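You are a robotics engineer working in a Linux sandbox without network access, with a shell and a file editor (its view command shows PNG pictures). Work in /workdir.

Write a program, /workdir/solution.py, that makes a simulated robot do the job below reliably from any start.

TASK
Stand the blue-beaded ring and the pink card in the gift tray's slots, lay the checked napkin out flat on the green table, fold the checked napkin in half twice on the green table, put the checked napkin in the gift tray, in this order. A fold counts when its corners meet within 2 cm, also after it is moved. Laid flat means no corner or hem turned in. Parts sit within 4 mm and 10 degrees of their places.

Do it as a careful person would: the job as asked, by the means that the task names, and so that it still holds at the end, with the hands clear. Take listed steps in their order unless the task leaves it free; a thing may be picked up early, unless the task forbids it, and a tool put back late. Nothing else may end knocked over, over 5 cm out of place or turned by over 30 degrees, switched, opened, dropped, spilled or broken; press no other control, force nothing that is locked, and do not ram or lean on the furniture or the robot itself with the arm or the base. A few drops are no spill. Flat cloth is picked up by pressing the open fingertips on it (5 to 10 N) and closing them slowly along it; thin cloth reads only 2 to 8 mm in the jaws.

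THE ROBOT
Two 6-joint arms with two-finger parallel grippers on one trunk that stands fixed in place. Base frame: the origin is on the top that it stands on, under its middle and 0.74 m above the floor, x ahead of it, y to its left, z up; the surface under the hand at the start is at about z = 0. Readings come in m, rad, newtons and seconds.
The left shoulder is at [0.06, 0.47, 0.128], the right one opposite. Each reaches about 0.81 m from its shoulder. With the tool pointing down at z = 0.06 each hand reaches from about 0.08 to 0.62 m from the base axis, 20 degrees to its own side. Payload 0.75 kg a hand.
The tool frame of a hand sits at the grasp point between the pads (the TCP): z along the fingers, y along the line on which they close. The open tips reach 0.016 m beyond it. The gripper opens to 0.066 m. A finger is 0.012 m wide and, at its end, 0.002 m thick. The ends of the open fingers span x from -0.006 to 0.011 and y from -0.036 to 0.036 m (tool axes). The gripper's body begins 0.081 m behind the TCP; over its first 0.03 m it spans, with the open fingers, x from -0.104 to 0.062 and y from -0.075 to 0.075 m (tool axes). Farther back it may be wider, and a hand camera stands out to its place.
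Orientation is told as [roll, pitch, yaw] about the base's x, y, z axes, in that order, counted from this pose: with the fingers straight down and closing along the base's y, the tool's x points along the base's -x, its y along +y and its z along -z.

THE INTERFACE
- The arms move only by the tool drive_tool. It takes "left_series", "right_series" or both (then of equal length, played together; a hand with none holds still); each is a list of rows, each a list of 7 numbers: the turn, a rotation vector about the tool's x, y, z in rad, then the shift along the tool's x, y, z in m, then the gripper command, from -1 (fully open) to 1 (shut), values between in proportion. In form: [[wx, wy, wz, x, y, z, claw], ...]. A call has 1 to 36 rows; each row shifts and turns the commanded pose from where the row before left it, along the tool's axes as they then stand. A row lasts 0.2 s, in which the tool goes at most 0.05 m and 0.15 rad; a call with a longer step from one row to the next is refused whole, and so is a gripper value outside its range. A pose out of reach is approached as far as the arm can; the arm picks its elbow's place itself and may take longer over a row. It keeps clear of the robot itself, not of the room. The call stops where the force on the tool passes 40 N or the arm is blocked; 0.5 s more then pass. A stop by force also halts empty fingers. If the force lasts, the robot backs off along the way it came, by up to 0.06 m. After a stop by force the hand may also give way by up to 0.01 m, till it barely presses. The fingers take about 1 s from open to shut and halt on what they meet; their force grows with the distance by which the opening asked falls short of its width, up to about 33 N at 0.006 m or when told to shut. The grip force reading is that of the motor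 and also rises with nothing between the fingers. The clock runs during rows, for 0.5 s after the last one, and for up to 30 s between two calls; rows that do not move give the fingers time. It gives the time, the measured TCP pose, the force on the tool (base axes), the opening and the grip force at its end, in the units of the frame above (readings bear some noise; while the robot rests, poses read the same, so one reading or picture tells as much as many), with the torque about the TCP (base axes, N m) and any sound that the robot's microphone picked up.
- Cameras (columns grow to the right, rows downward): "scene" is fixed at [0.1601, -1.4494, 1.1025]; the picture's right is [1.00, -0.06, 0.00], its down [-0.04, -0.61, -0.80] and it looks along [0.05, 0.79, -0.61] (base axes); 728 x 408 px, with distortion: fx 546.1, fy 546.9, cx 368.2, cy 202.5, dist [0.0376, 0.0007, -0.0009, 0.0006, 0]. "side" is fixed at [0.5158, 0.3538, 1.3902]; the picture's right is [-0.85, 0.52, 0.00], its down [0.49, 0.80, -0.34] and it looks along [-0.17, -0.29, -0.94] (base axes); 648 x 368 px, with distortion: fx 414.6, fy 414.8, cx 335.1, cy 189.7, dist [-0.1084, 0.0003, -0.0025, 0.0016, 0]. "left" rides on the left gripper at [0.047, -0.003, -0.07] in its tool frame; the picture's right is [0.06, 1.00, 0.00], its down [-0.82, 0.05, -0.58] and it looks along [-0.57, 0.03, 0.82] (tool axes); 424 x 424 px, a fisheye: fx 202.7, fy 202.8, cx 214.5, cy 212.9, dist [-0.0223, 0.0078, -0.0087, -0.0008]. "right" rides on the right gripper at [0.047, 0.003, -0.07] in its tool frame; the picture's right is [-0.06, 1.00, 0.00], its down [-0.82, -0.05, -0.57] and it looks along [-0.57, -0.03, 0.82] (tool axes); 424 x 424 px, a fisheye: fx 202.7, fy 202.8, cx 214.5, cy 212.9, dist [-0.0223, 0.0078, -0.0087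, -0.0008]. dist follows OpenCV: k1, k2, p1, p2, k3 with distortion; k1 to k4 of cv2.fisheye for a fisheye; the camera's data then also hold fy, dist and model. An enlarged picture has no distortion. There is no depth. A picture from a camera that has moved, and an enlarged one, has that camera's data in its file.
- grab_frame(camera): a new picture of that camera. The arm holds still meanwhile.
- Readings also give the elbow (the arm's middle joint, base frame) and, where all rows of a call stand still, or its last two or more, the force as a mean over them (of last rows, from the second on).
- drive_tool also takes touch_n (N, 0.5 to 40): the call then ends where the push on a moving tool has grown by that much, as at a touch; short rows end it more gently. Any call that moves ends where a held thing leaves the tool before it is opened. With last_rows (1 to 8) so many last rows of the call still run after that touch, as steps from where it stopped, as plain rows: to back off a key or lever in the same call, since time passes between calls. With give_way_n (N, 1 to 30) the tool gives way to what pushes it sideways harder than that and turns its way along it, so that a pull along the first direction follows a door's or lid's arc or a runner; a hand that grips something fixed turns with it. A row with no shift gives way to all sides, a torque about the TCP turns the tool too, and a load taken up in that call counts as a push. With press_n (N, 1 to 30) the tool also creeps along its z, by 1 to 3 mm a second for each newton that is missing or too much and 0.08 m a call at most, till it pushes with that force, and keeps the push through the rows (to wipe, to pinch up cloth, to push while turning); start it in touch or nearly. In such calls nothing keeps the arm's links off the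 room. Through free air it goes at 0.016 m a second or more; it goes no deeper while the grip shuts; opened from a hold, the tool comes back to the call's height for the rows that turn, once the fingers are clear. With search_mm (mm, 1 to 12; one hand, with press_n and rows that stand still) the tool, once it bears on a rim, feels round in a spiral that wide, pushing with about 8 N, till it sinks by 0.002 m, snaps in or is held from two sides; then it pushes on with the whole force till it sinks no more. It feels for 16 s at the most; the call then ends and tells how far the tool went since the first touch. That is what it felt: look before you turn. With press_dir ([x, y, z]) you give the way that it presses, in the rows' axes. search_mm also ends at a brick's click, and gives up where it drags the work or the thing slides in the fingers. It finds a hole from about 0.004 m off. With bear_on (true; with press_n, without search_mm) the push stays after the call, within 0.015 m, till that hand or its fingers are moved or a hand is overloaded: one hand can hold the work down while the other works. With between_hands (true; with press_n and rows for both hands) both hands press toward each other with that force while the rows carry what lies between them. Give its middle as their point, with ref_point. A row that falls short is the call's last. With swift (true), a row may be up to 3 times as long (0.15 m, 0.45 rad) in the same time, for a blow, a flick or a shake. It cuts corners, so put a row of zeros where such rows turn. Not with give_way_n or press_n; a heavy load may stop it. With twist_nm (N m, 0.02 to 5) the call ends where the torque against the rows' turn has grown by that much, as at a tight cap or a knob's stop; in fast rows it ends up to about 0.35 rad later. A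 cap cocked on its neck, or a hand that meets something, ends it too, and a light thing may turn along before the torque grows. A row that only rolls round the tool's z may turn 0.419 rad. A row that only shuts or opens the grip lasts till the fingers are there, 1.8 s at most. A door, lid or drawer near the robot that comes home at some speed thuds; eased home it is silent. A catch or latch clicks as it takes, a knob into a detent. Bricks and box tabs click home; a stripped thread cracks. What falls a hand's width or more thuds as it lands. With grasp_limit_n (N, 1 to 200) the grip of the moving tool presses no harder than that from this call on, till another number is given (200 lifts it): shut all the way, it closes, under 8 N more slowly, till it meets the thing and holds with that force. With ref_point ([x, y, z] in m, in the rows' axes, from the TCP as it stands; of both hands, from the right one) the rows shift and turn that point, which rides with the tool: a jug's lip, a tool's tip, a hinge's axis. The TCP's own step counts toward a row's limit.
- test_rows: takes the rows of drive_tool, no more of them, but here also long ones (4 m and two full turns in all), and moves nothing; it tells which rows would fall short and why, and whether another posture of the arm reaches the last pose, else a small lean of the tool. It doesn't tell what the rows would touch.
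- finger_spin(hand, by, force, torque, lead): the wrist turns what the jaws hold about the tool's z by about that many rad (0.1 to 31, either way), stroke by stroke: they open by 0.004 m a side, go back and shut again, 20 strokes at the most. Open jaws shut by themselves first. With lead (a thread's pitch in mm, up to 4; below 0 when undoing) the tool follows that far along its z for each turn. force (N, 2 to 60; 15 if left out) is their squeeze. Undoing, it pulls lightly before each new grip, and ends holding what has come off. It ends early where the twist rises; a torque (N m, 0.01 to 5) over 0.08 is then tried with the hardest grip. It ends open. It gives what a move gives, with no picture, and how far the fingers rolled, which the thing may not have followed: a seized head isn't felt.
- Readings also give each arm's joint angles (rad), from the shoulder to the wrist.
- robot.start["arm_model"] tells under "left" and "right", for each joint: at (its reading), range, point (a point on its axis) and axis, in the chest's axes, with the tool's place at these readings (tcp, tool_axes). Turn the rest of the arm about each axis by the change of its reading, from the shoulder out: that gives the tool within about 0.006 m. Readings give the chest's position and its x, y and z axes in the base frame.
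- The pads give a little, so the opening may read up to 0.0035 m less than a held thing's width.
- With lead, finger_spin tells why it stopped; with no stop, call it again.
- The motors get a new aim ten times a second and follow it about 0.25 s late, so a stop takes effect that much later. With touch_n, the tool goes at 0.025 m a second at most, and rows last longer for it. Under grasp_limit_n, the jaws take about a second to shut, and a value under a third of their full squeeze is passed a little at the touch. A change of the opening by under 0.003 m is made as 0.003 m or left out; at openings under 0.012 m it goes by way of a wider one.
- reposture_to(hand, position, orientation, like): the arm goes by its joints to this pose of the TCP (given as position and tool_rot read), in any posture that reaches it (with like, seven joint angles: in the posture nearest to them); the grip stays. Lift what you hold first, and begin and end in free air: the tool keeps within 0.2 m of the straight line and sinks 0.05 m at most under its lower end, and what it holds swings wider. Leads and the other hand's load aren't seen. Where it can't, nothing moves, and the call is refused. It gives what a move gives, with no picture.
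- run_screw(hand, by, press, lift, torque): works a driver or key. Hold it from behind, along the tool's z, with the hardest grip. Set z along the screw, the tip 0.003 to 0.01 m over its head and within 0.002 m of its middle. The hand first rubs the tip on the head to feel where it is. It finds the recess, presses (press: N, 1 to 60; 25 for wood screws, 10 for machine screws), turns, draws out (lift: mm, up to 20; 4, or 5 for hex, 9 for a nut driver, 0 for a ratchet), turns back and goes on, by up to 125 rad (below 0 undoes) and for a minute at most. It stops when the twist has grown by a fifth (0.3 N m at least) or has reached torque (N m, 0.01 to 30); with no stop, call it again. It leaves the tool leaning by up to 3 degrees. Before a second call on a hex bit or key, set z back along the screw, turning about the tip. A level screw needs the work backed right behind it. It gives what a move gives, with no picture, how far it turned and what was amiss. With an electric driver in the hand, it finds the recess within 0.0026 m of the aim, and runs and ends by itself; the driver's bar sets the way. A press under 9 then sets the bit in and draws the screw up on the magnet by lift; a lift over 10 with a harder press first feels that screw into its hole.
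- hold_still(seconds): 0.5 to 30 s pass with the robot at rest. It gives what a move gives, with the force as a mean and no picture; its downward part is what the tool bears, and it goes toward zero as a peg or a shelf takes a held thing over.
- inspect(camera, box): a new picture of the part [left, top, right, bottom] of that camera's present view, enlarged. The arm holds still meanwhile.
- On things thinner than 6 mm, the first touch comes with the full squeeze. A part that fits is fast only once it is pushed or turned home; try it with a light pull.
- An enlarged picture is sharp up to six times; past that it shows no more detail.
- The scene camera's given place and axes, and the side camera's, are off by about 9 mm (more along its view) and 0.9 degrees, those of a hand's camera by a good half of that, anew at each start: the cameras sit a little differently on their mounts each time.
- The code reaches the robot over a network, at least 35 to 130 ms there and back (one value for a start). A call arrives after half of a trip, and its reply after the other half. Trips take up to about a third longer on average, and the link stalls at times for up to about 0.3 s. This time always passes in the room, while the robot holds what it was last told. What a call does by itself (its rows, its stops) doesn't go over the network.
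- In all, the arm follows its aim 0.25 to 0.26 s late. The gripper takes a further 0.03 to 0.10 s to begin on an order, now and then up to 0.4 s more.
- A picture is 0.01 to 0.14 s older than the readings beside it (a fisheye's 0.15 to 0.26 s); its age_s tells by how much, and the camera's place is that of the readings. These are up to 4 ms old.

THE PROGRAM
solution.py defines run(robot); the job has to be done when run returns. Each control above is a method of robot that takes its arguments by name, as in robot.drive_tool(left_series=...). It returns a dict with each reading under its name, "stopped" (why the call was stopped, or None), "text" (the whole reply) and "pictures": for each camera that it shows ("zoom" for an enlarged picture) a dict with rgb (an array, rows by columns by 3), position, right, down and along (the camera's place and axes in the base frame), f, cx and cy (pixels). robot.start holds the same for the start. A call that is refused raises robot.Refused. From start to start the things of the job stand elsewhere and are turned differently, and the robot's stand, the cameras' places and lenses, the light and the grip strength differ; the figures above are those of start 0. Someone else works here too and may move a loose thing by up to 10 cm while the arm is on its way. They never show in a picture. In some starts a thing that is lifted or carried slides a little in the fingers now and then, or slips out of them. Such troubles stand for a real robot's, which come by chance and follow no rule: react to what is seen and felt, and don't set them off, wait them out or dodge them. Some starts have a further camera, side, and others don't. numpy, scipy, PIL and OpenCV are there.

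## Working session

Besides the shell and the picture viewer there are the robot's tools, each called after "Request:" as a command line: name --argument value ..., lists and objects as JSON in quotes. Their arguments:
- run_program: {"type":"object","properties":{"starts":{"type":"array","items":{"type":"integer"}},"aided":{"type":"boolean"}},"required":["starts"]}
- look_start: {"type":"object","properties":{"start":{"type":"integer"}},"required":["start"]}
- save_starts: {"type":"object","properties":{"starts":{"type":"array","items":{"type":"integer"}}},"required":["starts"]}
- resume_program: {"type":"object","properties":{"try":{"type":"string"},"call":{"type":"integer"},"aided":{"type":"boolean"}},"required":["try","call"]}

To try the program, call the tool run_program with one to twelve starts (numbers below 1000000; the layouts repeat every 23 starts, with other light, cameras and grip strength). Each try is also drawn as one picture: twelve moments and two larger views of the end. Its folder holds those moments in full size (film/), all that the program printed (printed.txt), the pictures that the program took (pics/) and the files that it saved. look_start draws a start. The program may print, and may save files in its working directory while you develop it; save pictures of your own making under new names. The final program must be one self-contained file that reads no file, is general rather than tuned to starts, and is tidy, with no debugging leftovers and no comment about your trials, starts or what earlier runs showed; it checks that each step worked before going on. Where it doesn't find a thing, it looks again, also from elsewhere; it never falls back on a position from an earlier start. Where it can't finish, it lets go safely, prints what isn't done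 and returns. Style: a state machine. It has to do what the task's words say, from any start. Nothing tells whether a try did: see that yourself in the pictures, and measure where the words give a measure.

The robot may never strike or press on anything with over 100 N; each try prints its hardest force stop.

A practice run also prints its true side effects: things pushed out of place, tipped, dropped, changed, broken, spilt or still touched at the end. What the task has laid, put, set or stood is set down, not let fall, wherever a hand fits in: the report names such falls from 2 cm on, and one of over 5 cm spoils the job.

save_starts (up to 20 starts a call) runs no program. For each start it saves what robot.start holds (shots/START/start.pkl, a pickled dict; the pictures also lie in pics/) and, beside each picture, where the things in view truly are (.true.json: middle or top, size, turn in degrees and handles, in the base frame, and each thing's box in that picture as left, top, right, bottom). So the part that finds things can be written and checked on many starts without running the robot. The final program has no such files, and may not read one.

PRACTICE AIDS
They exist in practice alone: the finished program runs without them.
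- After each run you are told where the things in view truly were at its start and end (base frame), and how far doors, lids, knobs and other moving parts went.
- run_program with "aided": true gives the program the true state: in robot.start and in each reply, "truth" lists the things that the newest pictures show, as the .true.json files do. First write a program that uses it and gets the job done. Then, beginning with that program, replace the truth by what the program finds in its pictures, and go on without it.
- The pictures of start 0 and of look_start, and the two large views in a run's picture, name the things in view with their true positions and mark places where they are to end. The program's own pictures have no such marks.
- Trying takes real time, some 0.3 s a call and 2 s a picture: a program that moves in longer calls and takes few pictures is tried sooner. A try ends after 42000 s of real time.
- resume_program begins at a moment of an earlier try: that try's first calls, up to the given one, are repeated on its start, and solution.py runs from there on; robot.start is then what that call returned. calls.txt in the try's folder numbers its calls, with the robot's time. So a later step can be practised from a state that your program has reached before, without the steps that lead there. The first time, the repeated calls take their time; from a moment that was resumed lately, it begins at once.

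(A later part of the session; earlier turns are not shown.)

```bash
cd /workdir && cat src/g_cloth.py
```

```text
from f_map import *

# ---------------------------------------------------------------------------- handling the napkin

HOVER = 0.08
TOUCH = 0.005               # height of fingertips that just touch the cloth
DEEP_BITE = 0.048           # the jaws' opening for a pinch through all layers
BENCH = np.array([0.39, 0.0, 0.0])                      # where both hands work with ease
WORK = Box(BENCH + 0.01 * Y, 0.0, (0.48, 0.42), 1.0)    # what the napkin sweeps over


def overview(body, centre):
    """Look at the table round a point, with each hand that gets near enough."""
    postures, lookers = {arm: arm.parked for arm in body.arms}, []
    for arm in body.arms:
        poses, costs = [], []
        for out, aside, z in itertools.product((0, 0.05, 0.1, 0.17, 0.25, 0.35), (0.14, 0.2), (0.3, 0.34)):
            near = at_height(centre, z) + arm.side * aside * Y
            tip = near + out * unit(at_height(arm.shoulder - near, 0))
            aim = at_height(centre, 0) + arm.side * 0.05 * Y - tip
            poses.append(Pose(tip, attitude(bearing(tip - arm.shoulder), np.arctan2(norm(aim[:2]), z), bearing(aim))))
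            costs.append(2 * norm(aim[:2]))
        for choice in body.ranked(arm, poses, costs):
            if body.clearance({**postures, arm: choice.q}) > 0.02:
                postures[arm] = choice.q
                lookers.append(arm)
                break
    body.travel(postures, widths=dict.fromkeys(body.arms, OPEN))
    return [body.look(arm) for arm in lookers]


def see_napkin(body, near):
    """The napkin from above. It is looked for round a point first, and then all over the table."""
    for place in (near, BENCH, BENCH + 0.33 * Y, BENCH - 0.33 * Y, BENCH - 0.25 * X):
        try:
            top = TopView(overview(body, place), body.room)
        except Unseen:
            continue
        return top if norm(top.middle - place) < 0.12 else TopView(overview(body, top.middle), body.room)
    raise Trouble("the napkin is nowhere to be seen")


def level_choices(body, arm, tip, yaws, costs):
    """Poses at a point that have both fingertips level, easiest first."""
    out = tip - arm.shoulder
    ways = [(Pose(tip, attitude(yaw, lean)), cost) for yaw, cost in zip(yaws, costs)
            for lean in np.arange(-0.75, 0.76, 0.15) if lean * np.cos(yaw - bearing(out)) > -0.2 or norm(out[:2]) < 0.45]
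    return body.ranked(arm, *zip(*ways), skip=["bed"])


def pinch_choices(body, arm, grip, askew=(0, 0.25, -0.25)):
    turns, width = np.tile(askew, 2), arm.width
    arm.width = DEEP_BITE
    choices = level_choices(body, arm, at_height(grip.p, TOUCH),
                            grip.across + np.repeat([0.5, -0.5], len(askew)) * np.pi + turns, 1.5 * np.abs(turns))
    arm.width = width
    return choices


def compatible(body, choices):
    """Pairs of a choice for each hand that keep the arms apart, easiest first."""
    balls = {arm: [arm.balls(choice.q) for choice in choices[arm]] for arm in body.arms}
    pairs = []
    for (a, u), (b, v) in itertools.product(*(zip(choices[arm], balls[arm]) for arm in body.arms)):
        gap = gap_between(u, v) - 0.012
        if gap > 0:
            pairs.append((a.cost + b.cost + np.exp(-gap / 0.02), dict(zip(body.arms, (a, b)))))
    return sorted(pairs, key=lambda pair: pair[0])


def hovering(arm, pose, height=HOVER):
    above = shifted(pose, height * Z)
    return above if arm.solve(above) is not None else arm.upright(above.p, yaw_of(pose.R))


def holds_cloth(arm):
    return arm.cargo is None and arm.width < 0.001 and arm.gap > 0.0007


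def pinch(body, poses, bite=BITE):
    """Pinch the cloth up at these poses."""
    postures = {arm: arm.solve(hovering(arm, poses[arm])) if arm in poses else arm.parked for arm in body.arms}
    body.travel(postures, widths=dict.fromkeys(poses, bite))
    body.move({arm: shifted(pose, 0.01 * Z) for arm, pose in poses.items()}, step=0.025, rest=1, skip=["bed"])
    body.move(poses, step=0.008, rest=1, free=False, skip=["bed"])
    body.bear_down(list(poses), 4)
    LOG('press', poses)
    body.grip(dict.fromkeys(poses, 0.0), pace=0.006)
    LOG('shut', poses)
    for arm in poses:
        arm.push = np.zeros(3)
    body.move({arm: shifted(arm.aim, 0.018 * Z) for arm in poses}, step=0.004, free=False, skip=["bed"])
    LOG('lifted', poses)
    if not all(map(holds_cloth, poses)):
        raise Trouble("a pinch came up empty")


def open_along(body, arms, way, further, width):
    """Open the jaws with the rear fingers staying put, then stroke on along a way."""
    count = int(width / 0.008)
    paths = {arm: [shifted(arm.aim, way * width / 2 * (i + 1) / count) for i in range(count)] for arm in arms}
    tracks = {arm: [(q, width * (i + 1) / count) for i, q in enumerate(plan)]
              for arm, plan in body.plan(paths, {arm: arm.goal for arm in arms}).items()}
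    body.play(tracks, free=False)
    LOG('open', arms)
    if further:
        body.move({arm: shifted(arm.aim, way * further) for arm in arms}, step=0.008, free=False)


def withdraw(body, arms):
    for arm in arms:
        arm.push = np.zeros(3)
    body.follow({arm: [shifted(arm.aim, 0.02 * Z), hovering(arm, arm.aim)] for arm in arms}, step=0.025)


def release(body, arms):
    body.grip(dict.fromkeys(arms, DEEP_BITE), pace=0.008)
    withdraw(body, arms)


def lower_cloth(body, arms):
    """Bring hands that hold the cloth down to the table: straight down, or else toward the bench."""
    for other in set(body.arms) - set(arms):
        body.travel({other: other.parked})
    offset = at_height(BENCH - np.mean([arm.pose.p for arm in arms], axis=0), 0)
    for share in (0.0, 0.5, 1.0):
        try:
            return body.move({arm: arm.upright(at_height(arm.pose.p + share * offset, 0.015), yaw_of(arm.pose.R), 0.3)
                              for arm in arms}, step=0.025, free=False, skip=["bed"])
        except NoWay:
            continue


def carried(ways, least=0.0, spacing=0.08):
    """Upright poses along equally long lists of points and yaws, one list for each arm."""
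    paths = {arm: [] for arm in ways}
    for k in range(len(next(iter(ways.values()))) - 1):
        count = int(max(norm(way[k + 1][0] - way[k][0]) for way in ways.values()) / spacing) + 1
        for arm, way in ways.items():
            (a, u), (b, v) = way[k:k + 2]
            paths[arm] += [arm.upright(a + (b - a) * t, u + (v - u) * t, least) for t in np.arange(1, count + 1) / count]
    return paths


def staleness(point, used):
    """How near a point is to places where pinches led nowhere."""
    return sum(np.exp(-(norm((point - other)[:2]) / 0.035) ** 2) for other in used)


def trail_lines(body, arm):
    """Where the far corner of a trailed napkin may come to lie, and the way it is trailed; best first."""
    x, y, angle = np.array(list(itertools.product(np.arange(0.2, 0.56, 0.03), np.arange(-0.12, 0.13, 0.03),
                                                  np.arange(0, 2 * np.pi, 0.15)))).T
    tails, alongs = np.c_[x, y, 0 * x], np.c_[np.cos(angle), np.sin(angle), 0 * x]
    covered = (tails[:, None] + np.array([0, 0.13, 0.13, 0.28, 0.28, 0.45])[:, None] * alongs[:, None]
               + np.array([0, 0.11, -0.11, 0.07, -0.07, 0])[:, None] * np.cross(Z, alongs)[:, None])
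    cost = (20 * np.maximum(0.035 - body.room.distance(covered).min(1), 0)
            + 8 * np.maximum(norm((covered[:, -1] - arm.shoulder)[:, :2]) - 0.58, 0)
            + 8 * np.maximum(norm((tails - arm.shoulder)[:, :2]) - 0.55, 0)
            + 8 * np.maximum(0.15 - covered[..., 0].min(1), 0) + 4 * norm(tails + 0.08 * alongs - [0.31, 0, 0]))
    return [(tails[i], alongs[i]) for i in np.argsort(cost)[:3]]


def plan_trail(body, top, used):
    """A pinch, and a path that lifts the napkin by it and trails it out across the table."""
    lines = {arm: trail_lines(body, arm) for arm in body.arms}
    for corner in sorted(top.corners(), key=lambda corner: 0.15 * staleness(corner.p - 0.04 * corner.outward, used)
                         - norm(corner.p - top.middle) - 0.1 * corner.true):
        grips = (Grip(corner.p - bite * corner.outward, bearing(corner.outward) + turn)
                 for bite in np.arange(0.03, 0.09, 0.004) for turn in (np.pi / 2, 0))
        grip = next(filter(top.has_room, grips), None)
        for arm in sorted(body.arms, key=lambda arm: norm(corner.p - arm.shoulder) - 0.2 * arm.side) if grip else ():
            for choice, (tail, along) in itertools.product(pinch_choices(body, arm, grip)[:6], lines[arm]):
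                yaw = yaw_of(choice.pose.R)
                last = yaw + wrap(bearing(along) - bearing(corner.outward))
                over = at_height((grip.p + top.middle) / 2, 0.2)
                way = [(at_height(grip.p, 0.03), yaw), (over, yaw), (at_height(top.middle, 0.47), (3 * yaw + last) / 4),
                       (at_height(tail - 0.03 * along, 0.49), last), (at_height(tail + 0.03 * along, 0.4), last),
                       (at_height(tail + 0.4 * along, 0.03), last), (at_height(tail + 0.43 * along, TOUCH + 0.003), last)]
                path = carried({arm: way})
                try:
                    body.plan(path, {arm: choice.q}, 0.08, skip=["arms", "bed"])
                    return {arm: choice.pose}, path
                except NoWay:
                    continue
    raise Trouble("no corner of the napkin is within reach")


class Lay:
    """Lifts the napkin by two points and lays it down behind the hands.

    The hands come down on either side of the point edge, with the cloth trailing toward back."""

    def __init__(self, body, choices, middle, turn, edge, back, hang, run, roll=0.0):
        self.body, self.edge, self.back, self.roll = body, edge, back, roll
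        self.poses = {arm: choice.pose for arm, choice in choices.items()}
        left, right = (self.poses[arm].p for arm in body.arms)
        self.span, angle, start = norm(left - right), bearing(left - right), (left + right) / 2
        self.yaws = {arm: yaw_of(pose.R) - angle for arm, pose in self.poses.items()}
        self.square = angle + turn
        aloft = at_height(edge + 0.4 * run * back, hang + 0.06)
        self.up = [(start + 0.02 * Z, angle), (at_height((start + middle) / 2, 0.5 * hang), angle),
                   (at_height((middle + aloft) / 2, hang), angle + turn / 2), (aloft, self.square)]
        self.down = self.up[-1:] + [(at_height(edge + behind * back, z), self.square) for behind, z in (
            (run, hang + 0.06), (run - 0.04, hang - 0.02), (0.85 * hang, 0.75 * hang), (0.07, 0.06))]
        plans = body.plan(self.abreast(self.up, self.span), {arm: choice.q for arm, choice in choices.items()}, 0.08)
        self.descent(self.span, {arm: plan[-1] for arm, plan in plans.items()}, 0.08)

    def abreast(self, stops, span):
        """Paths of both hands, a span apart, through a list of their middle and the bearing from right to left."""
        return carried({arm: [(middle + arm.side * span / 2 * heading(angle), self.yaws[arm] + angle)
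                              for middle, angle in stops] for arm in self.body.arms}, 0.45 if span < 0.24 else 0.0)

    def descent(self, span, starts, step):
        """Joint angles that lay the cloth down, and end with the leading fingertips on the table."""
        body = self.body
        ends = {arm: level_choices(body, arm, at_height(self.edge, TOUCH + 0.001) + arm.side * span / 2 * heading(self.square),
                                   [self.yaws[arm] + self.square], [0.0]) for arm in body.arms}
        for _, choices in compatible(body, ends)[:4]:
            paths = self.abreast(self.down, span)
            for arm, choice in choices.items():
                end = Pose(choice.pose.p, rot(self.roll * np.cross(self.back, Z)) @ choice.pose.R)
                paths[arm] += [shifted(end, 0.022 * Z + 0.015 * self.back), shifted(end, 0.01 * Z - 0.004 * self.back), end]
            try:
                return body.plan(paths, starts, step)
            except NoWay:
                continue
        raise NoWay("the hands can't lay the napkin down there")

    def apart(self):
        return norm(self.body.left.pose.p - self.body.right.pose.p)

    def draw_taut(self):
        """Part the hands till the cloth holds them back; returns how far apart they then are."""
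        for span in np.arange(self.span + 0.014, 1.3 * SIDE, 0.014):
            self.body.follow(self.abreast(self.up[-1:] * 2, span), step=0.004, free=False)
            if span - self.apart() > 0.008:
                return self.apart()
        raise Trouble("the napkin is not held by both hands")

    def run(self, stretch):
        self.body.follow(self.abreast(self.up, self.span), step=0.033, rest=1)
        span = self.draw_taut() if stretch else self.span + 0.002
        LOG('taut', self.span, span)
        self.body.run(self.descent(span, {arm: arm.goal for arm in self.body.arms}, 0.028), rest=1, free=False)
        LOG('laid')


def first_lay(options):
    """The cheapest of several lays, given by cost and arguments, that the arms can carry out; or None."""
    for _, arguments in sorted(options, key=lambda option: option[0])[:10]:
        try:
            return Lay(*arguments)
        except NoWay:
            continue
    return None


def plan_spread(body, grips, middle):
    options = []
    for ends in (grips, grips[::-1]):
        turn = wrap(np.pi / 2 - bearing(ends[0].p - ends[1].p))
        back = np.sign(np.cross(heading(ends[0].across), ends[0].p - ends[1].p)[2]) * X
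        edge = BENCH - (SIDE / 2 - 0.075) * back
        run = abs(np.clip(edge[0] + 0.46 * back[0], 0.16, 0.65) - edge[0])
        if abs(turn) < 2.0:
            pairs = compatible(body, {arm: pinch_choices(body, arm, grip)[:14] for arm, grip in zip(body.arms, ends)})
            options += [(cost + 0.3 * abs(turn), (body, choices, middle, turn, edge, back, 0.33, run, 0.14))
                        for cost, choices in pairs]
    return first_lay(options)


def spread(body, lay):
    """Lift the napkin by a hem, draw it taut and lay it out; returns where the hands let go."""
    pinch(body, lay.poses)
    lay.run(stretch=True)
    body.bear_down(body.arms, 4)
    ends = [arm.pose.p for arm in body.arms]
    open_along(body, body.arms, -lay.back, 0.02, BITE)
    withdraw(body, body.arms)
    return ends


def fold_grips(corners, along, inset):
    """Grips at the middles of those two sides of the napkin that run about along a direction."""
    k = np.argmax(np.abs(unit(np.roll(corners, -1, 0) - corners)[:2] @ along))
    a, b, c, d = np.roll(corners, -k, 0)
    first, second = (a + b) / 2, (c + d) / 2
    inward = unit(second - first)
    return [Grip(first + inset * inward, bearing(b - a)), Grip(second - inset * inward, bearing(c - d))]


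def plan_fold(body, grips, middle, edge, back):
    options = []
    for ends in (grips, grips[::-1]):
        turn = wrap(bearing(back) + np.pi / 2 - bearing(ends[0].p - ends[1].p), np.pi)
        pairs = compatible(body, {arm: pinch_choices(body, arm, grip, [0])[:14] for arm, grip in zip(body.arms, ends)})
        options += [(cost, (body, choices, middle, turn, edge, back, 0.15, 0.22)) for cost, choices in pairs]
    return first_lay(options)


def fold(body, lay, stroke):
    """Lift the napkin by the middles of two sides, so that it hangs in halves, and lay it down so."""
    pinch(body, lay.poses, DEEP_BITE)
    lay.run(stretch=False)
    body.settle({arm: shifted(arm.aim, 0.003 * Z) for arm in body.arms}, 0.0015, 1)
    open_along(body, body.arms, -lay.back, stroke, 0.03)
    withdraw(body, body.arms)


def folds_of(top):
    """How often the napkin is neatly folded in half, to judge by its outline; None if it is not neat."""
    corners, strays = top.quad()
    sides = norm(np.roll(corners, -1, 0) - corners)
    long, short = sorted((sides[::2], sides[1::2]), key=lambda pair: -pair.sum())
    whole, half = (0.322, 0.36), (0.15, 0.181)
    for folds, ranges in enumerate(((whole, whole), (whole, half), (half, half))):
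        if strays < 0.011 and all(low < pair.min() and pair.max() < high for pair, (low, high) in zip((long, short), ranges)):
            return folds
    return None


def lies_in(top, bed):
    """Whether the folded napkin lies within the tray's bed, no larger than it was."""
    size = cv2.minAreaRect(top.outline[:, :2].astype(np.float32))[1]
    return box_distance(bed._replace(top=1.0), top.outline).max() < -0.002 and 0.11 < min(size) and max(size) < 0.19


def stow(body, corners, bed):
    """Pinch the folded napkin at its last fold, and draw it over the tray's rim onto the bed."""
    arm, forward = body.right, heading(bed.yaw - np.pi / 2)
    k = np.argmax((np.roll(corners, -1, 0) + corners) @ forward)
    a, b = np.roll(corners, -k, 0)[:2]
    grip = Grip((a + b) / 2 + 0.026 * np.cross(Z, unit(b - a)), bearing(b - a))
    for choice in pinch_choices(body, arm, grip, [0])[:6]:
        yaw = yaw_of(choice.pose.R)
        last = yaw + wrap(bed.yaw - grip.across, np.pi)
        way = [(at_height(grip.p, 0.025), yaw), (at_height(grip.p + 0.05 * forward, 0.06), yaw)] + [
            (at_height(bed.centre + along * forward, z), last)
            for along, z in ((-0.08, 0.06), (-0.005, 0.055), (0.055, 0.018), (0.06, 0.011))]
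        path = carried({arm: way})
        try:
            body.plan(path, {arm: choice.q}, 0.08, skip=["arms", "bed"])
        except NoWay:
            continue
        pinch(body, {arm: choice.pose}, DEEP_BITE)
        body.follow(path, step=0.02, free=False, skip=["bed"])
        body.bear_down([arm], 3)
        return release(body, [arm])
    raise NoWay("the folded napkin can't be brought to the tray from there")
```

```bash
cd /workdir && cat src/f_map.py src/f_things.py
```

```text
from f_things import *

# ---------------------------------------------------------------------------- the napkin, seen from above

SIDE = 0.34                 # of the napkin
BITE = 0.046                # the jaws' opening for a pinch

Corner = namedtuple("Corner", "index p outward angle true")
Grip = namedtuple("Grip", "p across")       # where to pinch, and the bearing along which the jaws close
Hem = namedtuple("Hem", "merit grips")


def checks(image, mask):
    """For each cell a number whose angle is four times that of the checks, and whose size is up to one."""
    def blur(values, width, order=0):
        return ndimage.gaussian_filter(values.astype(np.float32), width, order)

    image = (image - blur(image * mask, 5) / np.maximum(blur(mask, 5), 1e-3)) * mask
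    saddle = blur(image, 2, (0, 2)) - blur(image, 2, (2, 0)) + 2j * blur(image, 2, (1, 1))
    return mask * saddle ** 2 / np.maximum(blur(np.abs(saddle) ** 2, 4), 1e-4)


def fit_line(points):
    """A point on the line through these points, and its direction from the first toward the last."""
    direction = np.linalg.svd(points - points.mean(0), full_matrices=False)[2][0]
    return points.mean(0), direction * np.sign(direction @ (points[-1] - points[0]))


def crossing(first, second):
    (a, u), (b, v) = first, second
    return a + u * np.cross(b - a, v)[2] / np.cross(u, v)[2]


class TopView:
    """The napkin as several pictures show it, laid onto a grid at the height of a level."""

    CELL = 0.002

    def __init__(self, pictures, room, level=0.002, centre=(0.37, 0.02), size=(0.8, 1.25)):
        self.origin = at_height(np.asarray(centre[:2]) - np.asarray(size) / 2, level)
        points = self.points(np.moveaxis(np.indices((np.array(size) / self.CELL).astype(int))[::-1], 0, -1))
        total, cloth, weave = (np.zeros(points.shape[:2], kind) for kind in (float, float, complex))
        bed = box_distance(room.boxes["bed"], points) < 0.005
        self.rgb = np.zeros(points.shape)  # dev
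        for picture in pictures:
            view = picture.view()
            pixels = view.project(points)
            blue, red = sample(picture.blue, pixels), sample(picture.red, pixels)
            free = in_sight(picture, points) & (sample(picture.light, pixels) > 0.25)
            weight = np.minimum(ndimage.distance_transform_edt(free) / 10, 1) ** 2
            weight *= (view.p[2] / norm(points - view.p)) ** 4 / norm(points - view.p) ** 2
            share = np.clip((red + 0.5 * blue) / 0.195, 0, 1) * (blue > red)
            share[bed] = ndimage.binary_closing(blue - red > 0.25, np.ones((9, 9)))[bed]
            total += weight
            cloth += weight * share
            weave += weight * checks(blue - red, ndimage.binary_erosion(free & (share > 0.5)))
            self.rgb += weight[..., None] * np.stack([sample(picture.rgb[..., k], pixels) for k in range(3)], -1)  # dev
        seen = total > 0.02
        total = np.maximum(total, 1e-9)
        self.rgb /= total[..., None]  # dev
        self.share, self.weave = cloth / total, weave / total
        self.bare = ndimage.binary_dilation(seen & (self.share < 0.5), iterations=3) * 1.0
        cloth = ndimage.binary_opening(seen & (room.distance(points, ["bed"]) > 0) & (self.share >= 0.5))
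        found = blobs(ndimage.binary_fill_holes(cloth), 500)
        if not found:
            raise Unseen("the napkin is not in view")
        self.mask = max(found, key=lambda blob: np.abs(self.weave[blob]).sum())
        self.depth = (ndimage.distance_transform_edt(self.mask) - 0.5) * self.CELL
        self.cloth = self.points(pixels_of(self.mask))
        self.area, self.middle = len(self.cloth) * self.CELL ** 2, self.cloth.mean(0)
        self.outline = self.trace()

    def points(self, cells):
        return self.origin + self.CELL * np.concatenate([cells[..., ::-1], 0 * cells[..., :1]], -1)

    def cells(self, points):
        return (np.asarray(points) - self.origin)[..., 1::-1] / self.CELL

    def trace(self):
        """Points round the napkin, a cell apart and counter-clockwise."""
        fine = cv2.resize(ndimage.gaussian_filter(self.mask.astype(np.float32), 0.7), None, fx=3, fy=3) > 0.5
        contour = max(cv2.findContours(fine.astype(np.uint8), cv2.RETR_EXTERNAL, cv2.CHAIN_APPROX_NONE)[0], key=len)
        points = ndimage.gaussian_filter1d(self.points((contour[:, 0] - 1) / 3), 2, axis=0, mode="wrap")
        along = np.r_[0, np.cumsum(norm(np.diff(points, axis=0)))]
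        return np.array([np.interp(np.arange(0, along[-1], self.CELL), along, c) for c in points.T]).T

    def at(self, index):
        return self.outline[np.asarray(index) % len(self.outline)]

    def grain(self, point, radius=0.018):
        """Bearing of the checks round a point, up to quarter turns, and how plain it is."""
        weave = self.weave[self.mask][norm(self.cloth - point) < radius]
        return -np.angle(weave.sum()) / 4, abs(weave.sum()) / max(np.abs(weave).sum(), 1e-9)

    def corners(self, span=13):
        """The outline's convex corners; true ones are square, with both sides along the checks."""
        index = np.arange(len(self.outline))
        back, on = (unit(self.at(index + k * span) - self.at(index + k * 2)) for k in (-1, 1))
        turn = np.arctan2(np.cross(-back, on)[:, 2], (-back * on).sum(1))
        corners = []
        for i in np.flatnonzero((turn > 0.5) & (turn == ndimage.maximum_filter1d(turn, span, mode="wrap"))):
            sides = [fit_line(self.at(i + k * np.arange(3, span + 1))) for k in (-1, 1)]
            p, inward = crossing(*sides), unit(sides[0][1] + sides[1][1])
            p = p if norm(p - self.at(i)) < 0.008 else self.at(i)
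            angle = np.arccos(np.clip(sides[0][1] @ sides[1][1], -1, 1))
            grain, plain = self.grain(p + 0.025 * inward)
            askew = abs(wrap(bearing(inward) + np.pi / 4 - grain, np.pi / 2))
            square = np.exp(-((angle - 1.52) / 0.35) ** 2 - (askew / 0.3) ** 2) * min(1, 0.4 + plain)
            pointed = 0.6 * np.clip((1.3 - angle) / 0.3, 0, 1)
            if sample(self.bare, self.cells(self.at(i + np.arange(-span, span + 1)))).min() > 0.5:
                corners.append(Corner(i, p, -inward, angle, max(square, pointed)))
        return corners

    def has_room(self, grip):
        """Whether both open fingertips would stand on the cloth."""
        tips = [grip.p + a * BITE / 2 * heading(grip.across) + b * 0.006 * heading(grip.across + np.pi / 2)
                for a in (1, -1) for b in (1, -1)]
        return sample(self.depth, self.cells(tips)).min() > 0.003

    def grip_across(self, indices):
        """The first grip across the outline, at one of these places, that has room."""
        for i in indices:
            inward = np.cross(Z, fit_line(self.at(i + np.arange(-4, 13) * np.sign(indices[-1] - indices[0])))[1])
            inward *= np.sign(indices[-1] - indices[0])
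            grip = Grip(self.at(i) + (BITE / 2 + 0.008) * inward, bearing(inward))
            if self.has_room(grip):
                return grip
        return None

    def straight_run(self, corner, sense, corners):
        """The places of the outline from a corner on, for as long as it runs about straight."""
        run = corner.index + sense * np.arange(int(1.06 * SIDE / self.CELL))
        for end in range(20, len(run)):
            points = self.at(run[:end]) - corner.p
            if np.abs(np.cross(unit(points[-1]), points)[:, 2]).max() > 0.008 + 0.04 * norm(points[-1]):
                break
        last = [(k, other) for other in corners for k in range(max(20, end - 20), min(end + 5, len(run)))
                if (run[k] - other.index) % len(self.outline) == 0]
        return (run[:last[0][0] + 1], last[0][1].true) if last else (run[:end - 8], 0.0)

    def hems(self):
        """Straight stretches of the outline to spread the napkin by, the likeliest whole hems first."""
        corners, hems = self.corners(), []
        for corner, sense in itertools.product(corners, (1, -1)):
            run, true = self.straight_run(corner, sense, corners)
            grips = [self.grip_across(ends[4:len(run) // 2]) for ends in (run, run[::-1])]
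            if None in grips or norm(grips[0].p - grips[1].p) < 0.1:
                continue
            a, b = self.at(run[[0, -1]])
            inward = sense * np.cross(Z, unit(b - a))
            grains = [self.grain(p + 0.014 * inward, 0.015)[0] for p in self.at(run[6:-6:8])]
            along = np.mean(np.abs(wrap(np.array(grains) - bearing(b - a), np.pi / 2)) < 0.3)
            short = sum(max(abs((grip.p - end) @ unit(b - a)) - 0.016, 0) for grip, end in zip(grips, (a, b)))
            hems.append(Hem(norm(b - a) / SIDE * (0.4 + along) + 0.5 * (corner.true + true) - 6 * short, grips))
        return sorted(hems, key=lambda hem: -hem.merit)

    def quad(self):
        """The four corners of straight sides fitted to the outline, and how far it strays from them."""
        corners = np.c_[cv2.boxPoints(cv2.minAreaRect(self.outline[:, :2].astype(np.float32))), [self.origin[2]] * 4]
        for _ in range(3):
            along = unit(np.roll(corners, -1, 0) - corners)
            off = np.abs(np.cross(along, self.outline[:, None] - corners)[..., 2])
            inner = norm(self.outline[:, None] - corners).min(1) > 0.012
            points = [self.outline[inner & (off.argmin(1) == k)] for k in range(4)]
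            if min(map(len, points)) < 10:
                return corners, 1.0
            sides = [fit_line(side) for side in points]
            corners = np.array([crossing(sides[k - 1], sides[k]) for k in range(4)])
        return corners, max(off.min(1).max(), 0.7 * norm(self.outline[:, None] - corners).min(0).max())
from e_body import *

# ---------------------------------------------------------------------------- finding the rigid things

RING = Box(np.zeros(3), 0.0, (0.088, 0.058), 0.076)
BLOCK = Box(np.zeros(3), 0.0, (0.099, 0.037), 0.030)        # the wooden one that belongs to the ring
STAND = Box(np.zeros(3), 0.0, (0.099, 0.031), 0.026)
MEDALLION = np.array([0.0251, 0.0269, 0.0641])              # half axes and height of its white face
KNOB = np.array([0.035, 0.0, 0.0694])                        # middle of a gold ball, beside the medallion
KNOB_RADIUS = 0.0066
CARD_SIZE = (0.078, 0.060)
CARD_FOOT, CARD_TOP = 0.008, 0.068                          # heights of its edges in the stand
STANDING = (0.01, 0.01, 0.002, 1e-4, 1e-4, 0.1)             # spread of shift and turn: of a thing on the table,
LOOSE = (0.005, 0.005, 0.005, 0.05, 0.08, 0.1)              # and of one that may be tilted
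CELL = 0.002                                                # of maps that show the table from above


def in_sight(picture, points):
    """Which points lie in a picture and are hidden neither by its hand's fingers nor by its body."""
    hand, camera = picture.arm.pose_at(picture.q), picture.view_from_tool().p
    rays = unit((points - hand.p) @ hand.R - camera)
    free = picture.shows(picture.view().project(points)) & (rays[..., 2] > 0.35)
    for mirror in (np.array([1, 1, 1]), np.array([1, -1, 1])):
        front, outer, back, inner = ((np.array(p) + Y * picture.width / 2) * mirror - camera for p in (
            [0.005, 0.001, 0.001], [0.018, 0.02, -0.041], [-0.005, 0.0, 0.0], [-0.02, 0.003, -0.046]))
        sides = unit([np.cross(outer, front), np.cross(front, back), np.cross(back, inner)]) * mirror[1]
        free &= (rays @ sides.T).max(-1) > 0.025
    return free


def sight_weight(picture, points):
    """How well a picture shows each point of a level grid."""
    view = picture.view()
    free = in_sight(picture, points) & (sample(picture.light, view.project(points)) > 0.25)
    distance = norm(points - view.p)
    return np.minimum(ndimage.distance_transform_edt(free) / 10, 1) ** 2 * (view.p[2] / distance) ** 4 / distance ** 2


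def grid(centre, size, level):
    cells = np.moveaxis(np.indices((*(np.array(size) / CELL).astype(int), 1)), 0, -1)[:, :, 0]
    return at_height(np.asarray(centre[:2]) - np.asarray(size) / 2, level) + CELL * cells


def is_wood(picture):
    return (picture.red > 0.22) & (picture.red < 0.5) & (picture.blue < 0.0) & (picture.blue > -0.42)


def is_card(picture):
    return (picture.red > 0.26) & (picture.blue > 0.03) & (picture.light > 0.2)


def is_gold(picture):
    return (picture.red > 0.2) & (picture.blue < -0.5) & (picture.light > 0.2)


def is_blue(picture):
    return (picture.red < 0.1) & (picture.blue > 0.45) & (picture.light > 0.3)


def is_white(picture):
    return (np.abs(picture.red - 0.2) < 0.12) & (np.abs(picture.blue - 0.19) < 0.14) & (picture.light > 0.3)


def is_glaze(picture):
    return (picture.red < 0.2) & (picture.blue > 0.4) & (picture.light > 0.06)


# The ring's beads: x, y, z and radius, and the colour of each.
BEADS = np.array([[sign * x, 0, z, radius] for sign in (1, -1) for x, z, radius in (
    (0.035, 0.0694, 0.0066), (0.035, 0.0495, 0.009), (0.035, 0.0325, 0.009), (0.035, 0.0135, 0.0042),
    (0.0345, 0.006, 0.0042), (0.029, 0.0042, 0.0042), (0.0207, 0.0042, 0.0042), (0.0124, 0.0042, 0.0042),
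    (0.0041, 0.0042, 0.0042))])
BEAD_COLOURS = ([is_gold, is_white, is_glaze] + [is_white] * 6) * 2
RIM = np.array([[0.0265 * np.cos(a), 0.0283 * np.sin(a), 0.0625] for a in np.arange(16) * np.pi / 8])


def ring_near(pictures, near):
    """The frame of the ring near a point, however it lies, and the share of its colours that are seen in place."""
    rng = np.random.default_rng(0)
    points = np.r_[BEADS[:, :3], RIM[::2]]
    colours = BEAD_COLOURS + [is_gold] * 8
    weights = np.r_[BEADS[:, 3] ** 2, [1.5e-5] * 8]
    middle, found = 0.045 * Z, []
    for tilts, height, count in (((-0.1, 0.1), 0.05, 4000), ((0.6, 1.8), 0.03, 20000)):
        turns = Rotation.from_euler("yxz", rng.uniform([-0.3, tilts[0], 0], [0.3, tilts[1], 2 * np.pi], (count, 3)))
        places = at_height(near, height) + rng.uniform(-1, 1, (count, 3)) * [0.04, 0.04, 0.015]
        for spread in (0.008, 0.006, 0.004, 0.003, 0.002, 0.001):
            there = places[:, None] + (points - middle) @ turns.as_matrix().transpose(0, 2, 1)
            score = 0
            for picture in pictures:
                view = picture.view()
                pixels = view.project(there)
                blur = 0.7 * view.focal[0] * max(spread, 0.002) / norm(near - view.p)
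                for test in (is_gold, is_white, is_glaze):
                    these = [colour is test for colour in colours]
                    image = cv2.GaussianBlur(test(picture).astype(np.float32), (0, 0), blur)
                    score = score + sample(image, pixels[:, these]) @ weights[these] / weights.sum() / len(pictures)
            order = np.argsort(-score)
            R = turns[order[0]].as_matrix()
            best = Pose(places[order[0]] - R @ middle, R), score[order[0]]
            kept = np.repeat(order[:50], 60)
            places = places[kept] + rng.normal(0, 0.6 * spread, (3000, 3))
            turns = Rotation.from_rotvec(rng.normal(0, 18 * spread, (3000, 3))) * turns[kept]
        found.append(best)
    return max(found, key=lambda best: best[1])


def spot_any_ring(pictures, room):
    """The ring's frame, be it standing or fallen, from where the newest pictures show gold; or None."""
    places = []
    for picture in pictures[-2:]:
        for blob in blobs(ndimage.binary_dilation(is_gold(picture), iterations=6), 200):
            place = picture.view().on_level(pixels_of(blob).mean(0), 0.04)
            if room.on_table(place) > 0.02 and all(norm(place - other) > 0.03 for other in places):
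                places.append(place)
    for place in places[:4]:
        showing = sorted((picture for picture in pictures if in_sight(picture, place)),
                         key=lambda picture: norm(picture.view().p - place))[:3]
        if len(showing) > 1:
            frame, score = ring_near(showing, place)
            LOG('any ring', frame, score)
            if score > 0.4:
                return frame
    return None


def bead_edges(picture, camera):
    """Like ring_edges, the beads' silhouettes where no other part of the ring is before or behind them."""
    parts = np.r_[BEADS, np.c_[RIM * [0.72, 0.72, 1], [0.009] * 16], [[x, 0, 0.061, 0.008] for x in (0.035, -0.035)]]
    edges = []
    for k, (bead, test) in enumerate(zip(BEADS, BEAD_COLOURS)):
        across = unit(np.cross(bead[:3] - camera, X))
        ball = round_outline(bead[:3], bead[3] * unit(np.cross(across, bead[:3] - camera)), bead[3] * across, 16)
        others = np.delete(parts, k, 0)
        apart = norm(np.cross(unit(ball.points - camera)[:, None], others[:, :3] - camera)) - others[:, 3]
        inside = test(picture)
        edges.append((Outline(*(part[apart.min(1) > 0.001] for part in ball)),
                      -cv2.GaussianBlur(inside.astype(np.float32), (0, 0), 1.5), inside, ~inside))
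    return edges


class Search:
    """Looks for shapes of known colours in a square of the table, as several pictures show it from above."""

    YAWS = np.arange(0, np.pi, np.pi / 36)

    def __init__(self, pictures, room, centre, side):
        self.pictures, self.points = pictures, grid(centre, (side, side), 0.0)
        self.free = room.on_table(self.points) > 0.015

    def share(self, test, level):
        """For each cell at a level, the share of the views in which it passes a colour test."""
        points = self.points + level * Z
        weights = [sight_weight(picture, points) for picture in self.pictures]
        passed = [sample(test(picture) * 1.0, picture.view().project(points)) for picture in self.pictures]
        return (np.sum(np.multiply(weights, passed), 0) / (np.sum(weights, 0) + 0.1)).astype(np.float32)

    def mean(self, share, size, offset=0.0):
        """For each yaw and cell, the mean of a share in a rectangle so far along the yaw."""
        local = grid((0, 0), (61.01 * CELL,) * 2, 0.0) + [CELL / 2, CELL / 2, 0]
        kernels = [(np.abs((local @ rot(yaw * Z))[..., :2] - [offset, 0]) <= np.array(size) / 2).all(-1) for yaw in self.YAWS]
        return np.array([cv2.filter2D(share, -1, kernel / kernel.sum()) for kernel in kernels])

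    def best(self, score, shape, least):
        k, i, j = np.unravel_index(np.argmax(score * self.free), score.shape)
        return shape._replace(centre=self.points[i, j], yaw=self.YAWS[k]) if score[k, i, j] > least else None

    def ring(self):
        gold, blue = self.share(is_gold, KNOB[2]), self.share(is_blue, MEDALLION[2])
        knobs = np.minimum(*(self.mean(gold, (0.009, 0.009), sign * KNOB[0]) for sign in (1, -1)))
        return self.best(np.minimum(knobs, 1.5 * self.mean(blue, (0.026, 0.04))), RING, 0.35)

    def wooden(self, shape, test=is_wood):
        wood = self.share(test, shape.top - 0.004)
        return 2 * self.mean(wood, shape.size) - 1.2 * self.mean(wood, np.add(shape.size, 0.016))

    def stand(self):
        """The stand with the card in it."""
        card = self.mean(self.share(is_card, CARD_TOP - 0.015), (0.07, 0.004))
        wood = self.wooden(STAND, lambda picture: is_wood(picture) | is_card(picture))
        return self.best(np.minimum(wood, 3 * card) + 0.3 * card, STAND, 0.7)

    def empty(self, shape, others):
        """A wooden block that is none of the others."""
        score = self.wooden(shape)
        for other in others:
            score[:, box_distance(other, self.points) < 0.018] = 0
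        return self.best(score, shape, 0.5)


def frame_of(box):
    return Pose(box.centre, rot(box.yaw * Z))


def placed(outline, frame):
    return Outline(frame.p + outline.points @ frame.R.T, outline.along @ frame.R.T, outline.outward @ frame.R.T)


def round_outline(centre, first, second, count, arc=2 * np.pi):
    """An arc of an ellipse with these half axes, with its middle at the first."""
    angle = (np.arange(count)[:, None] + 0.5) / count * arc - arc / 2
    outward = np.cos(angle) * first + np.sin(angle) * second
    return Outline(centre + outward, unit(np.cos(angle) * second - np.sin(angle) * first), unit(outward))


def ring_edges(picture, camera):
    """Outlines in the ring's own frame, each with an image that rises across it and tests of both sides."""
    gold = is_gold(picture)
    face = round_outline(MEDALLION[2] * Z, MEDALLION[0] * X, MEDALLION[1] * Y, 60)
    edges = [(face, np.clip(-picture.blue, -0.15, 0.3), (np.abs(picture.blue - 0.1) < 0.2) & (picture.red > 0.08), None)]
    for knob in (KNOB, KNOB * [-1, 1, 1]):
        across = unit(np.cross(knob - camera, Z))
        ball = round_outline(knob, KNOB_RADIUS * unit(np.cross(across, knob - camera)), KNOB_RADIUS * across, 20, np.pi)
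        edges.append((ball, np.maximum(picture.blue, -0.8), gold, ~gold))
    return edges


def box_edges(box, image, inside, outside, feet):
    """Like ring_edges, the silhouette of a box; without feet, only its upper edges."""
    def edges(picture, camera):
        corners, outlines = rectangle((0, 0), 0.0, box.size, box.top), []
        for k in range(4):
            outward = heading((k - 1) * np.pi / 2)
            drop = box.top * Z * ((camera - corners[k]) @ outward > 0.002)
            if feet or not drop.any():
                line = straight_outline(corners[k] - drop, corners[(k + 1) % 4] - drop, outward, 24 - 6 * (k % 2), 0.04)
                outlines.append(Outline(*(part[np.abs(line.points[:, 1]) > 0.006] for part in line)))
        return [(joined(outlines), image(picture), inside(picture), outside(picture))]
    return edges


def wood_edges(box):
    return box_edges(box, lambda picture: -picture.red, is_wood, lambda picture: picture.red < 0.1, True)


def card_edges(picture, camera):
    """Like ring_edges, the card's sides and top; its frame lies in the middle of its lower edge."""
    half, top = CARD_SIZE[0] / 2 * X, CARD_SIZE[1] * Z
    outline = joined([straight_outline(top - half, top + half, Z, 24, 0.04)]
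                     + [straight_outline(top + side * half, 0.4 * top + side * half, side * X, 10) for side in (1, -1)])
    card = is_card(picture) & ~is_pink(picture)
    return [(outline, -cv2.GaussianBlur(card.astype(np.float32), (0, 0), 1.5), card, ~card)]


def unhidden(picture, points, balls):
    """Which points a picture shows past the hand and past some balls, told in the hand's frame."""
    hand, camera = picture.arm.pose_at(picture.q), picture.view_from_tool().p
    rays = unit((points - hand.p) @ hand.R - camera)
    return in_sight(picture, points) & (norm(np.cross(rays[:, None], balls[:, :3] - camera)) > balls[:, 3]).all(1)


def refine(picture, frame, edges_of, spread=STANDING, balls=Arm.NO_BALLS):
    """Fit a thing's frame to its edges in a picture, given the spread of its shift and turn.

    Returns the frame and the share of the edges in sight that agree with it."""
    view, spread = picture.view(), np.array(spread)
    pixel = norm(frame.p - view.p) / view.focal[0]

    def moved(x):
        return compose(frame, Pose(x[:3], rot(x[3:])))

    def misses(x):
        p, R = moved(x)
        return edge_misses(view, p + points @ R.T, edges) * pixel

    x = np.zeros(6)
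    for reach in (0.009, 0.006, 0.003, 0.0015):
        parts, count = [], 0
        for outline, image, inside, outside in edges_of(picture, compose(inverse(moved(x)), Pose(view.p, view.R)).p):
            found = find_edges(view, placed(outline, moved(x)), image, round(reach / pixel))
            clear = unhidden(picture, placed(outline, moved(x)).points, balls)
            count += clear.sum()
            clear &= (found.step > 0.08) & picture.shows(found.pixels)
            for test, sign in ((inside, -1), (outside, 1)):
                if test is not None:
                    clear &= sample(test * 1.0, found.pixels + sign * 5 * found.normals) > 0.5
            parts.append([part[clear] for part in (outline.points, *found)])
        points, *edges = map(np.concatenate, zip(*parts))
        edges = Edges(*edges)
        x = least_squares(lambda x: np.r_[tempered(misses(x), reach / 5) / 0.0004, x / spread], x, x_scale=spread).x
    refine.last = edges, misses(x)  # dev
    return moved(x), (np.abs(misses(x)) < 0.0007).sum() / max(count, 15)


# In the tray's frame: its parts, and its slotted blocks, each with its x toward the other.
TRAY_PARTS = {"bed": Box(-0.025 * X, 0.0, (0.24, 0.24), 0.005),
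              "slots": Box(0.1225 * X, 0.0, (0.055, 0.25), 0.031),
              "near rim": Box(-0.1475 * X, 0.0, (0.005, 0.25), 0.031),
              "left rim": Box(0.1225 * Y, 0.0, (0.3, 0.005), 0.031),
              "right rim": Box(-0.1225 * Y, 0.0, (0.3, 0.005), 0.031)}
SLOTTED = {"ring": Box(0.1223 * X + 0.06 * Y, -np.pi / 2, (0.099, 0.037), 0.0305),
           "card": Box(0.1223 * X - 0.06 * Y, np.pi / 2, (0.099, 0.031), 0.0305)}


def slot_edges(name):
    def tint(picture):
        red, green, blue = np.moveaxis(picture.rgb, -1, 0)
        return 3 * (blue - red) if name == "ring" else red - 1.2 * green

    return box_edges(SLOTTED[name], lambda picture: -tint(picture), is_navy if name == "ring" else is_pink,
                     lambda picture: picture.light > 0, False)


def in_tray(tray, box):
    """A box that is told in the tray's frame, in the base frame."""
    return box._replace(centre=at_height(tray, 0) + rot(tray[2] * Z) @ box.centre, yaw=box.yaw + tray[2])
```

```bash
cd /workdir && cat dev/aided.py dev/last.sh dev/brief.sh; cat solution.py | head -20
```

```text
from harness import *
from e_body import *
def room_from_truth(b,d):
    for k in ('blue-beaded ring','pink card','ring block','card stand','gift tray'):
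        t=d.truth.get(k)
        if t: b.room.boxes[k]=Box(np.array(t['centre']),np.radians(t['yaw']),t['size'][:2],t['foot_top_z'][1])
def boot(robot):
    d=begin(robot); b=d.body=Body(d)
    fake=type(robot).__name__=='Fake'
    if fake: robot.body=b; sys.stdout=sys.__stdout__
    for a in b.arms: b.synchronise(a)
    pics=survey(b)
    if fake:
        t=d.truth['green table_top']['top']; table=np.array([0,0.745,t[1]+0.62,0.08,0.62-t[1]]); tray=np.r_[d.truth['gift tray']['centre'][:2],0]; m=0
    else:
        tray=guess_tray(pics); table,tray,m=calibrate(b.arms,pics,tray)
    for a in b.arms: b.greens[a]=np.median([p.green for p in pics if p.arm is a],0)
    b.room.table=table; room_from_truth(b,d)
    print(table,tray,m)
    return d,b,pics,tray
def nap(d,tag=''):
    t=d.truth['checked napkin']; print(tag,'t',d.t,'call',d.n,'real',round(time.time()-d.t0),t.get('own_corners'),t.get('lies_open'),t.get('top_z'))
    return np.array(t['own_corners']),np.array(t['centre'])
from g_cloth import *
def draw(tv,truth=None,marks=(),crop=0.27):
    im=np.clip(tv.rgb*[140,160,125],0,255).astype(np.uint8)[...,::-1]; im=cv2.resize(im,None,fx=2,fy=2)
    u=lambda p: tuple(int(round(v)) for v in tv.cells(p)*2+0.5)
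    if tv.area:
        o=tv.outline
        for p in o[::2]: cv2.circle(im,u(p),0,(0,255,255),-1)
        for c in tv.corners():
            col=(0,0,255) if c.true>0.45 else (0,0,0); cv2.line(im,u(c.p),u(c.p+0.02*c.outward),col,2)
            cv2.putText(im,str(int(np.degrees(c.angle))),u(c.p+0.025*c.outward),0,0.4,col,1)
        for k,h in enumerate(tv.hems()[:3]):
            col=[(0,128,255),(0,200,0),(200,200,0)][k]
            for g in h.grips: cv2.line(im,u(g.p-BITE/2*heading(g.across)),u(g.p+BITE/2*heading(g.across)),col,2 if k==0 else 1)
            cv2.putText(im,'%.2f'%h.merit,u((h.grips[0].p+h.grips[1].p)/2),0,0.55,(0,0,0),2); cv2.line(im,u(h.grips[0].p),u(h.grips[1].p),col,1)
        mid=u((o.min(0)+o.max(0))/2)
    else: mid=(im.shape[1]//2,im.shape[0]//2)
    for i,p in enumerate([] if truth is None else truth): cv2.circle(im,u(p),5,(255,0,255),1); cv2.putText(im,str(i),u(p),0,0.45,(255,0,255),1)
    for p in marks: cv2.drawMarker(im,u(p),(0,140,255),0,12,2)
    h=int(crop*1000); return cv2.getRectSubPix(im,(2*h,2*h),mid)[::-1,::-1].copy() if 0 else cv2.getRectSubPix(im,(2*h,2*h),mid)

def logged(d,b,tag,pics,marks=(),**k):
    tv=TopView(pics,b.room,**k); C,c=nap(d,tag) if 'own_corners' in d.truth['checked napkin'] else (None,None)
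    os.makedirs('v',exist_ok=True); cv2.imwrite(f'v/{d.n:03d}_{tag}_top.png',draw(tv,C,marks))
    b.robot=None; pickle.dump((b,[(p.arm.name,p.data,p.q,p.width) for p in pics],C),open(f'v/{d.n:03d}_{tag}.pkl','wb')); b.robot=d
    return tv
def load_view(f):
    b,P,C=pickle.load(open(f,'rb')); pics=[]
    for name,data,q,w in P:
        a=getattr(b,name); a.q=q; a.gap=w; pics.append(Picture(a,data,b.greens[a]))
    return b,pics,C
def guarded(go):
    def run(robot):
        try: go(robot)
        except Exception:
            import traceback; e=sys.exc_info(); print('FAIL',repr(e[1])[:200],'<'.join(f'{f.name}:{f.lineno}' for f in traceback.extract_tb(e[2])[:0:-1]))
    return run
def startno():
    import re; m=re.search(r'start(\d+)',os.getcwd()); return int(m.group(1)) if m else 0

def shots(d,b,tray):
    """close pictures of ring, card and slots"""
    L,R=b.arms; out=[]
    ring,card=(d.truth[k] for k in('blue-beaded ring','pink card'))
    navy=at_height(tray,0.035)+0.1225*heading(tray[2])+0.0575*heading(tray[2]+np.pi/2); pink=navy-0.115*heading(tray[2]+np.pi/2)
    for t,turn,slot,ryaw in((ring,0,navy,0),(ring,np.pi/2,navy,1.5),(card,np.pi/2,pink,0),(card,0,pink,1.5)):
        p=at_height(t['centre'],0.125); yaw=np.radians(t['yaw'])+turn
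        cl=b.ranked(L,[L.upright(p,yaw+h) for h in(0,np.pi)]); cr=b.ranked(R,[R.upright(slot+0.06*Z,ryaw)])
        if not cl: continue
        b.travel({L:cl[0].q,R:cr[0].q})
        for a,q,r in((L,np.array(t['centre']),0.07),(R,slot,0.065)):
            z=b.zoom(a,q,r); out.append((a.name,t['name'],z.data,z.q,z.width)); keep(d,'shot',z)
    b.robot=None; pickle.dump((b,out,d.truth,tray),open('shots.pkl','wb')); b.robot=d

def fitpic(p,frame=None,size=300):
    im=p.data['rgb'].copy(); e,m=refine.last
    for u,k in zip(e.pixels,m): cv2.circle(im,tuple(np.round(u).astype(int).tolist()),2,(0,255,0) if abs(k)<0.0007 else (255,0,0),-1)
    return im
def told(f,g=None):
    if g is not None: f=compose(inverse(g),f)
    return '%s %s'%((f.p*1e3).round(1),np.degrees(rotvec(f.R)).round(1))
#!/bin/bash
cd /workdir; r=$(ls -dt runs/0*_start* | head -1); echo $r; cat $r/out.txt | sed 's/np.float64//g; s/array//g' | cut -c1-${3:-220}; python mont.py ${1:-4} ${2:-380} $r/v/*.png
#!/bin/bash
# brief.sh RUN : compact log of each start
for d in $(ls -dv /workdir/runs/$1_start*); do echo "== ${d##*start}: $(grep -v '^area\|^CHECK\|^\[\|^  File\|^    \|^Traceback\|^  taut\|^held\|^ press' $d/out.txt | sed 's/np.float64//g; s/array//g; s/[][(),]//g; s/  */ /g; s/^\(it[0-9]\|held\) t \([0-9.]*\) call.* \([0-9.]*\) [0-9.]*$/\1 open\3/; s/ no \(spread\|trail\).*/ no/; s/^pair \([-0-9.]*\) .* \(True\|False\)/pair\1 \2/' | uniq | cut -c1-${2:-110} | tr '\n' '|')"; done
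import sys; sys.path.insert(0,'/workdir/dev')
from parts import *
@guarded
def run(robot):
    d,b,pics,tray=startup(robot); L,R=b.arms; room=b.room
    d.save('boot',tray)
    bring(b,L,'ring',hand_over_places(room,'ring'))
    d.save('ring',tray)
    slot=slot_in(b,R,'ring',tray)
    measure(b,R,'ring',shifted(slot,SLOT_FLOOR*Z),LOOSE)
    home=frame_of(room.boxes['stand'])
    bring(b,L,'full stand',hand_over_places(room,'stand'))
    d.save('card',tray)
    slot=slot_in(b,R,'card',tray)
    for k,dx in enumerate((0.07,-0.05)):
        c=b.ranked(R,[Pose(slot.p+[-dx,0,0.11],attitude(y,l)) for y in (0.0,) for l in (0,0.2,0.4)])
        if c and not type(robot).__name__=='Fake':
            b.travel({R:c[0].q},widths={R:OPEN}); p=b.zoom(R,slot.p+0.05*Z,0.07); LOG('fit',p,'view',slot,0,slot)
    bring(b,L,'stand',both_ways(home,0.012))
    b.travel({a:a.parked for a in b.arms})
```

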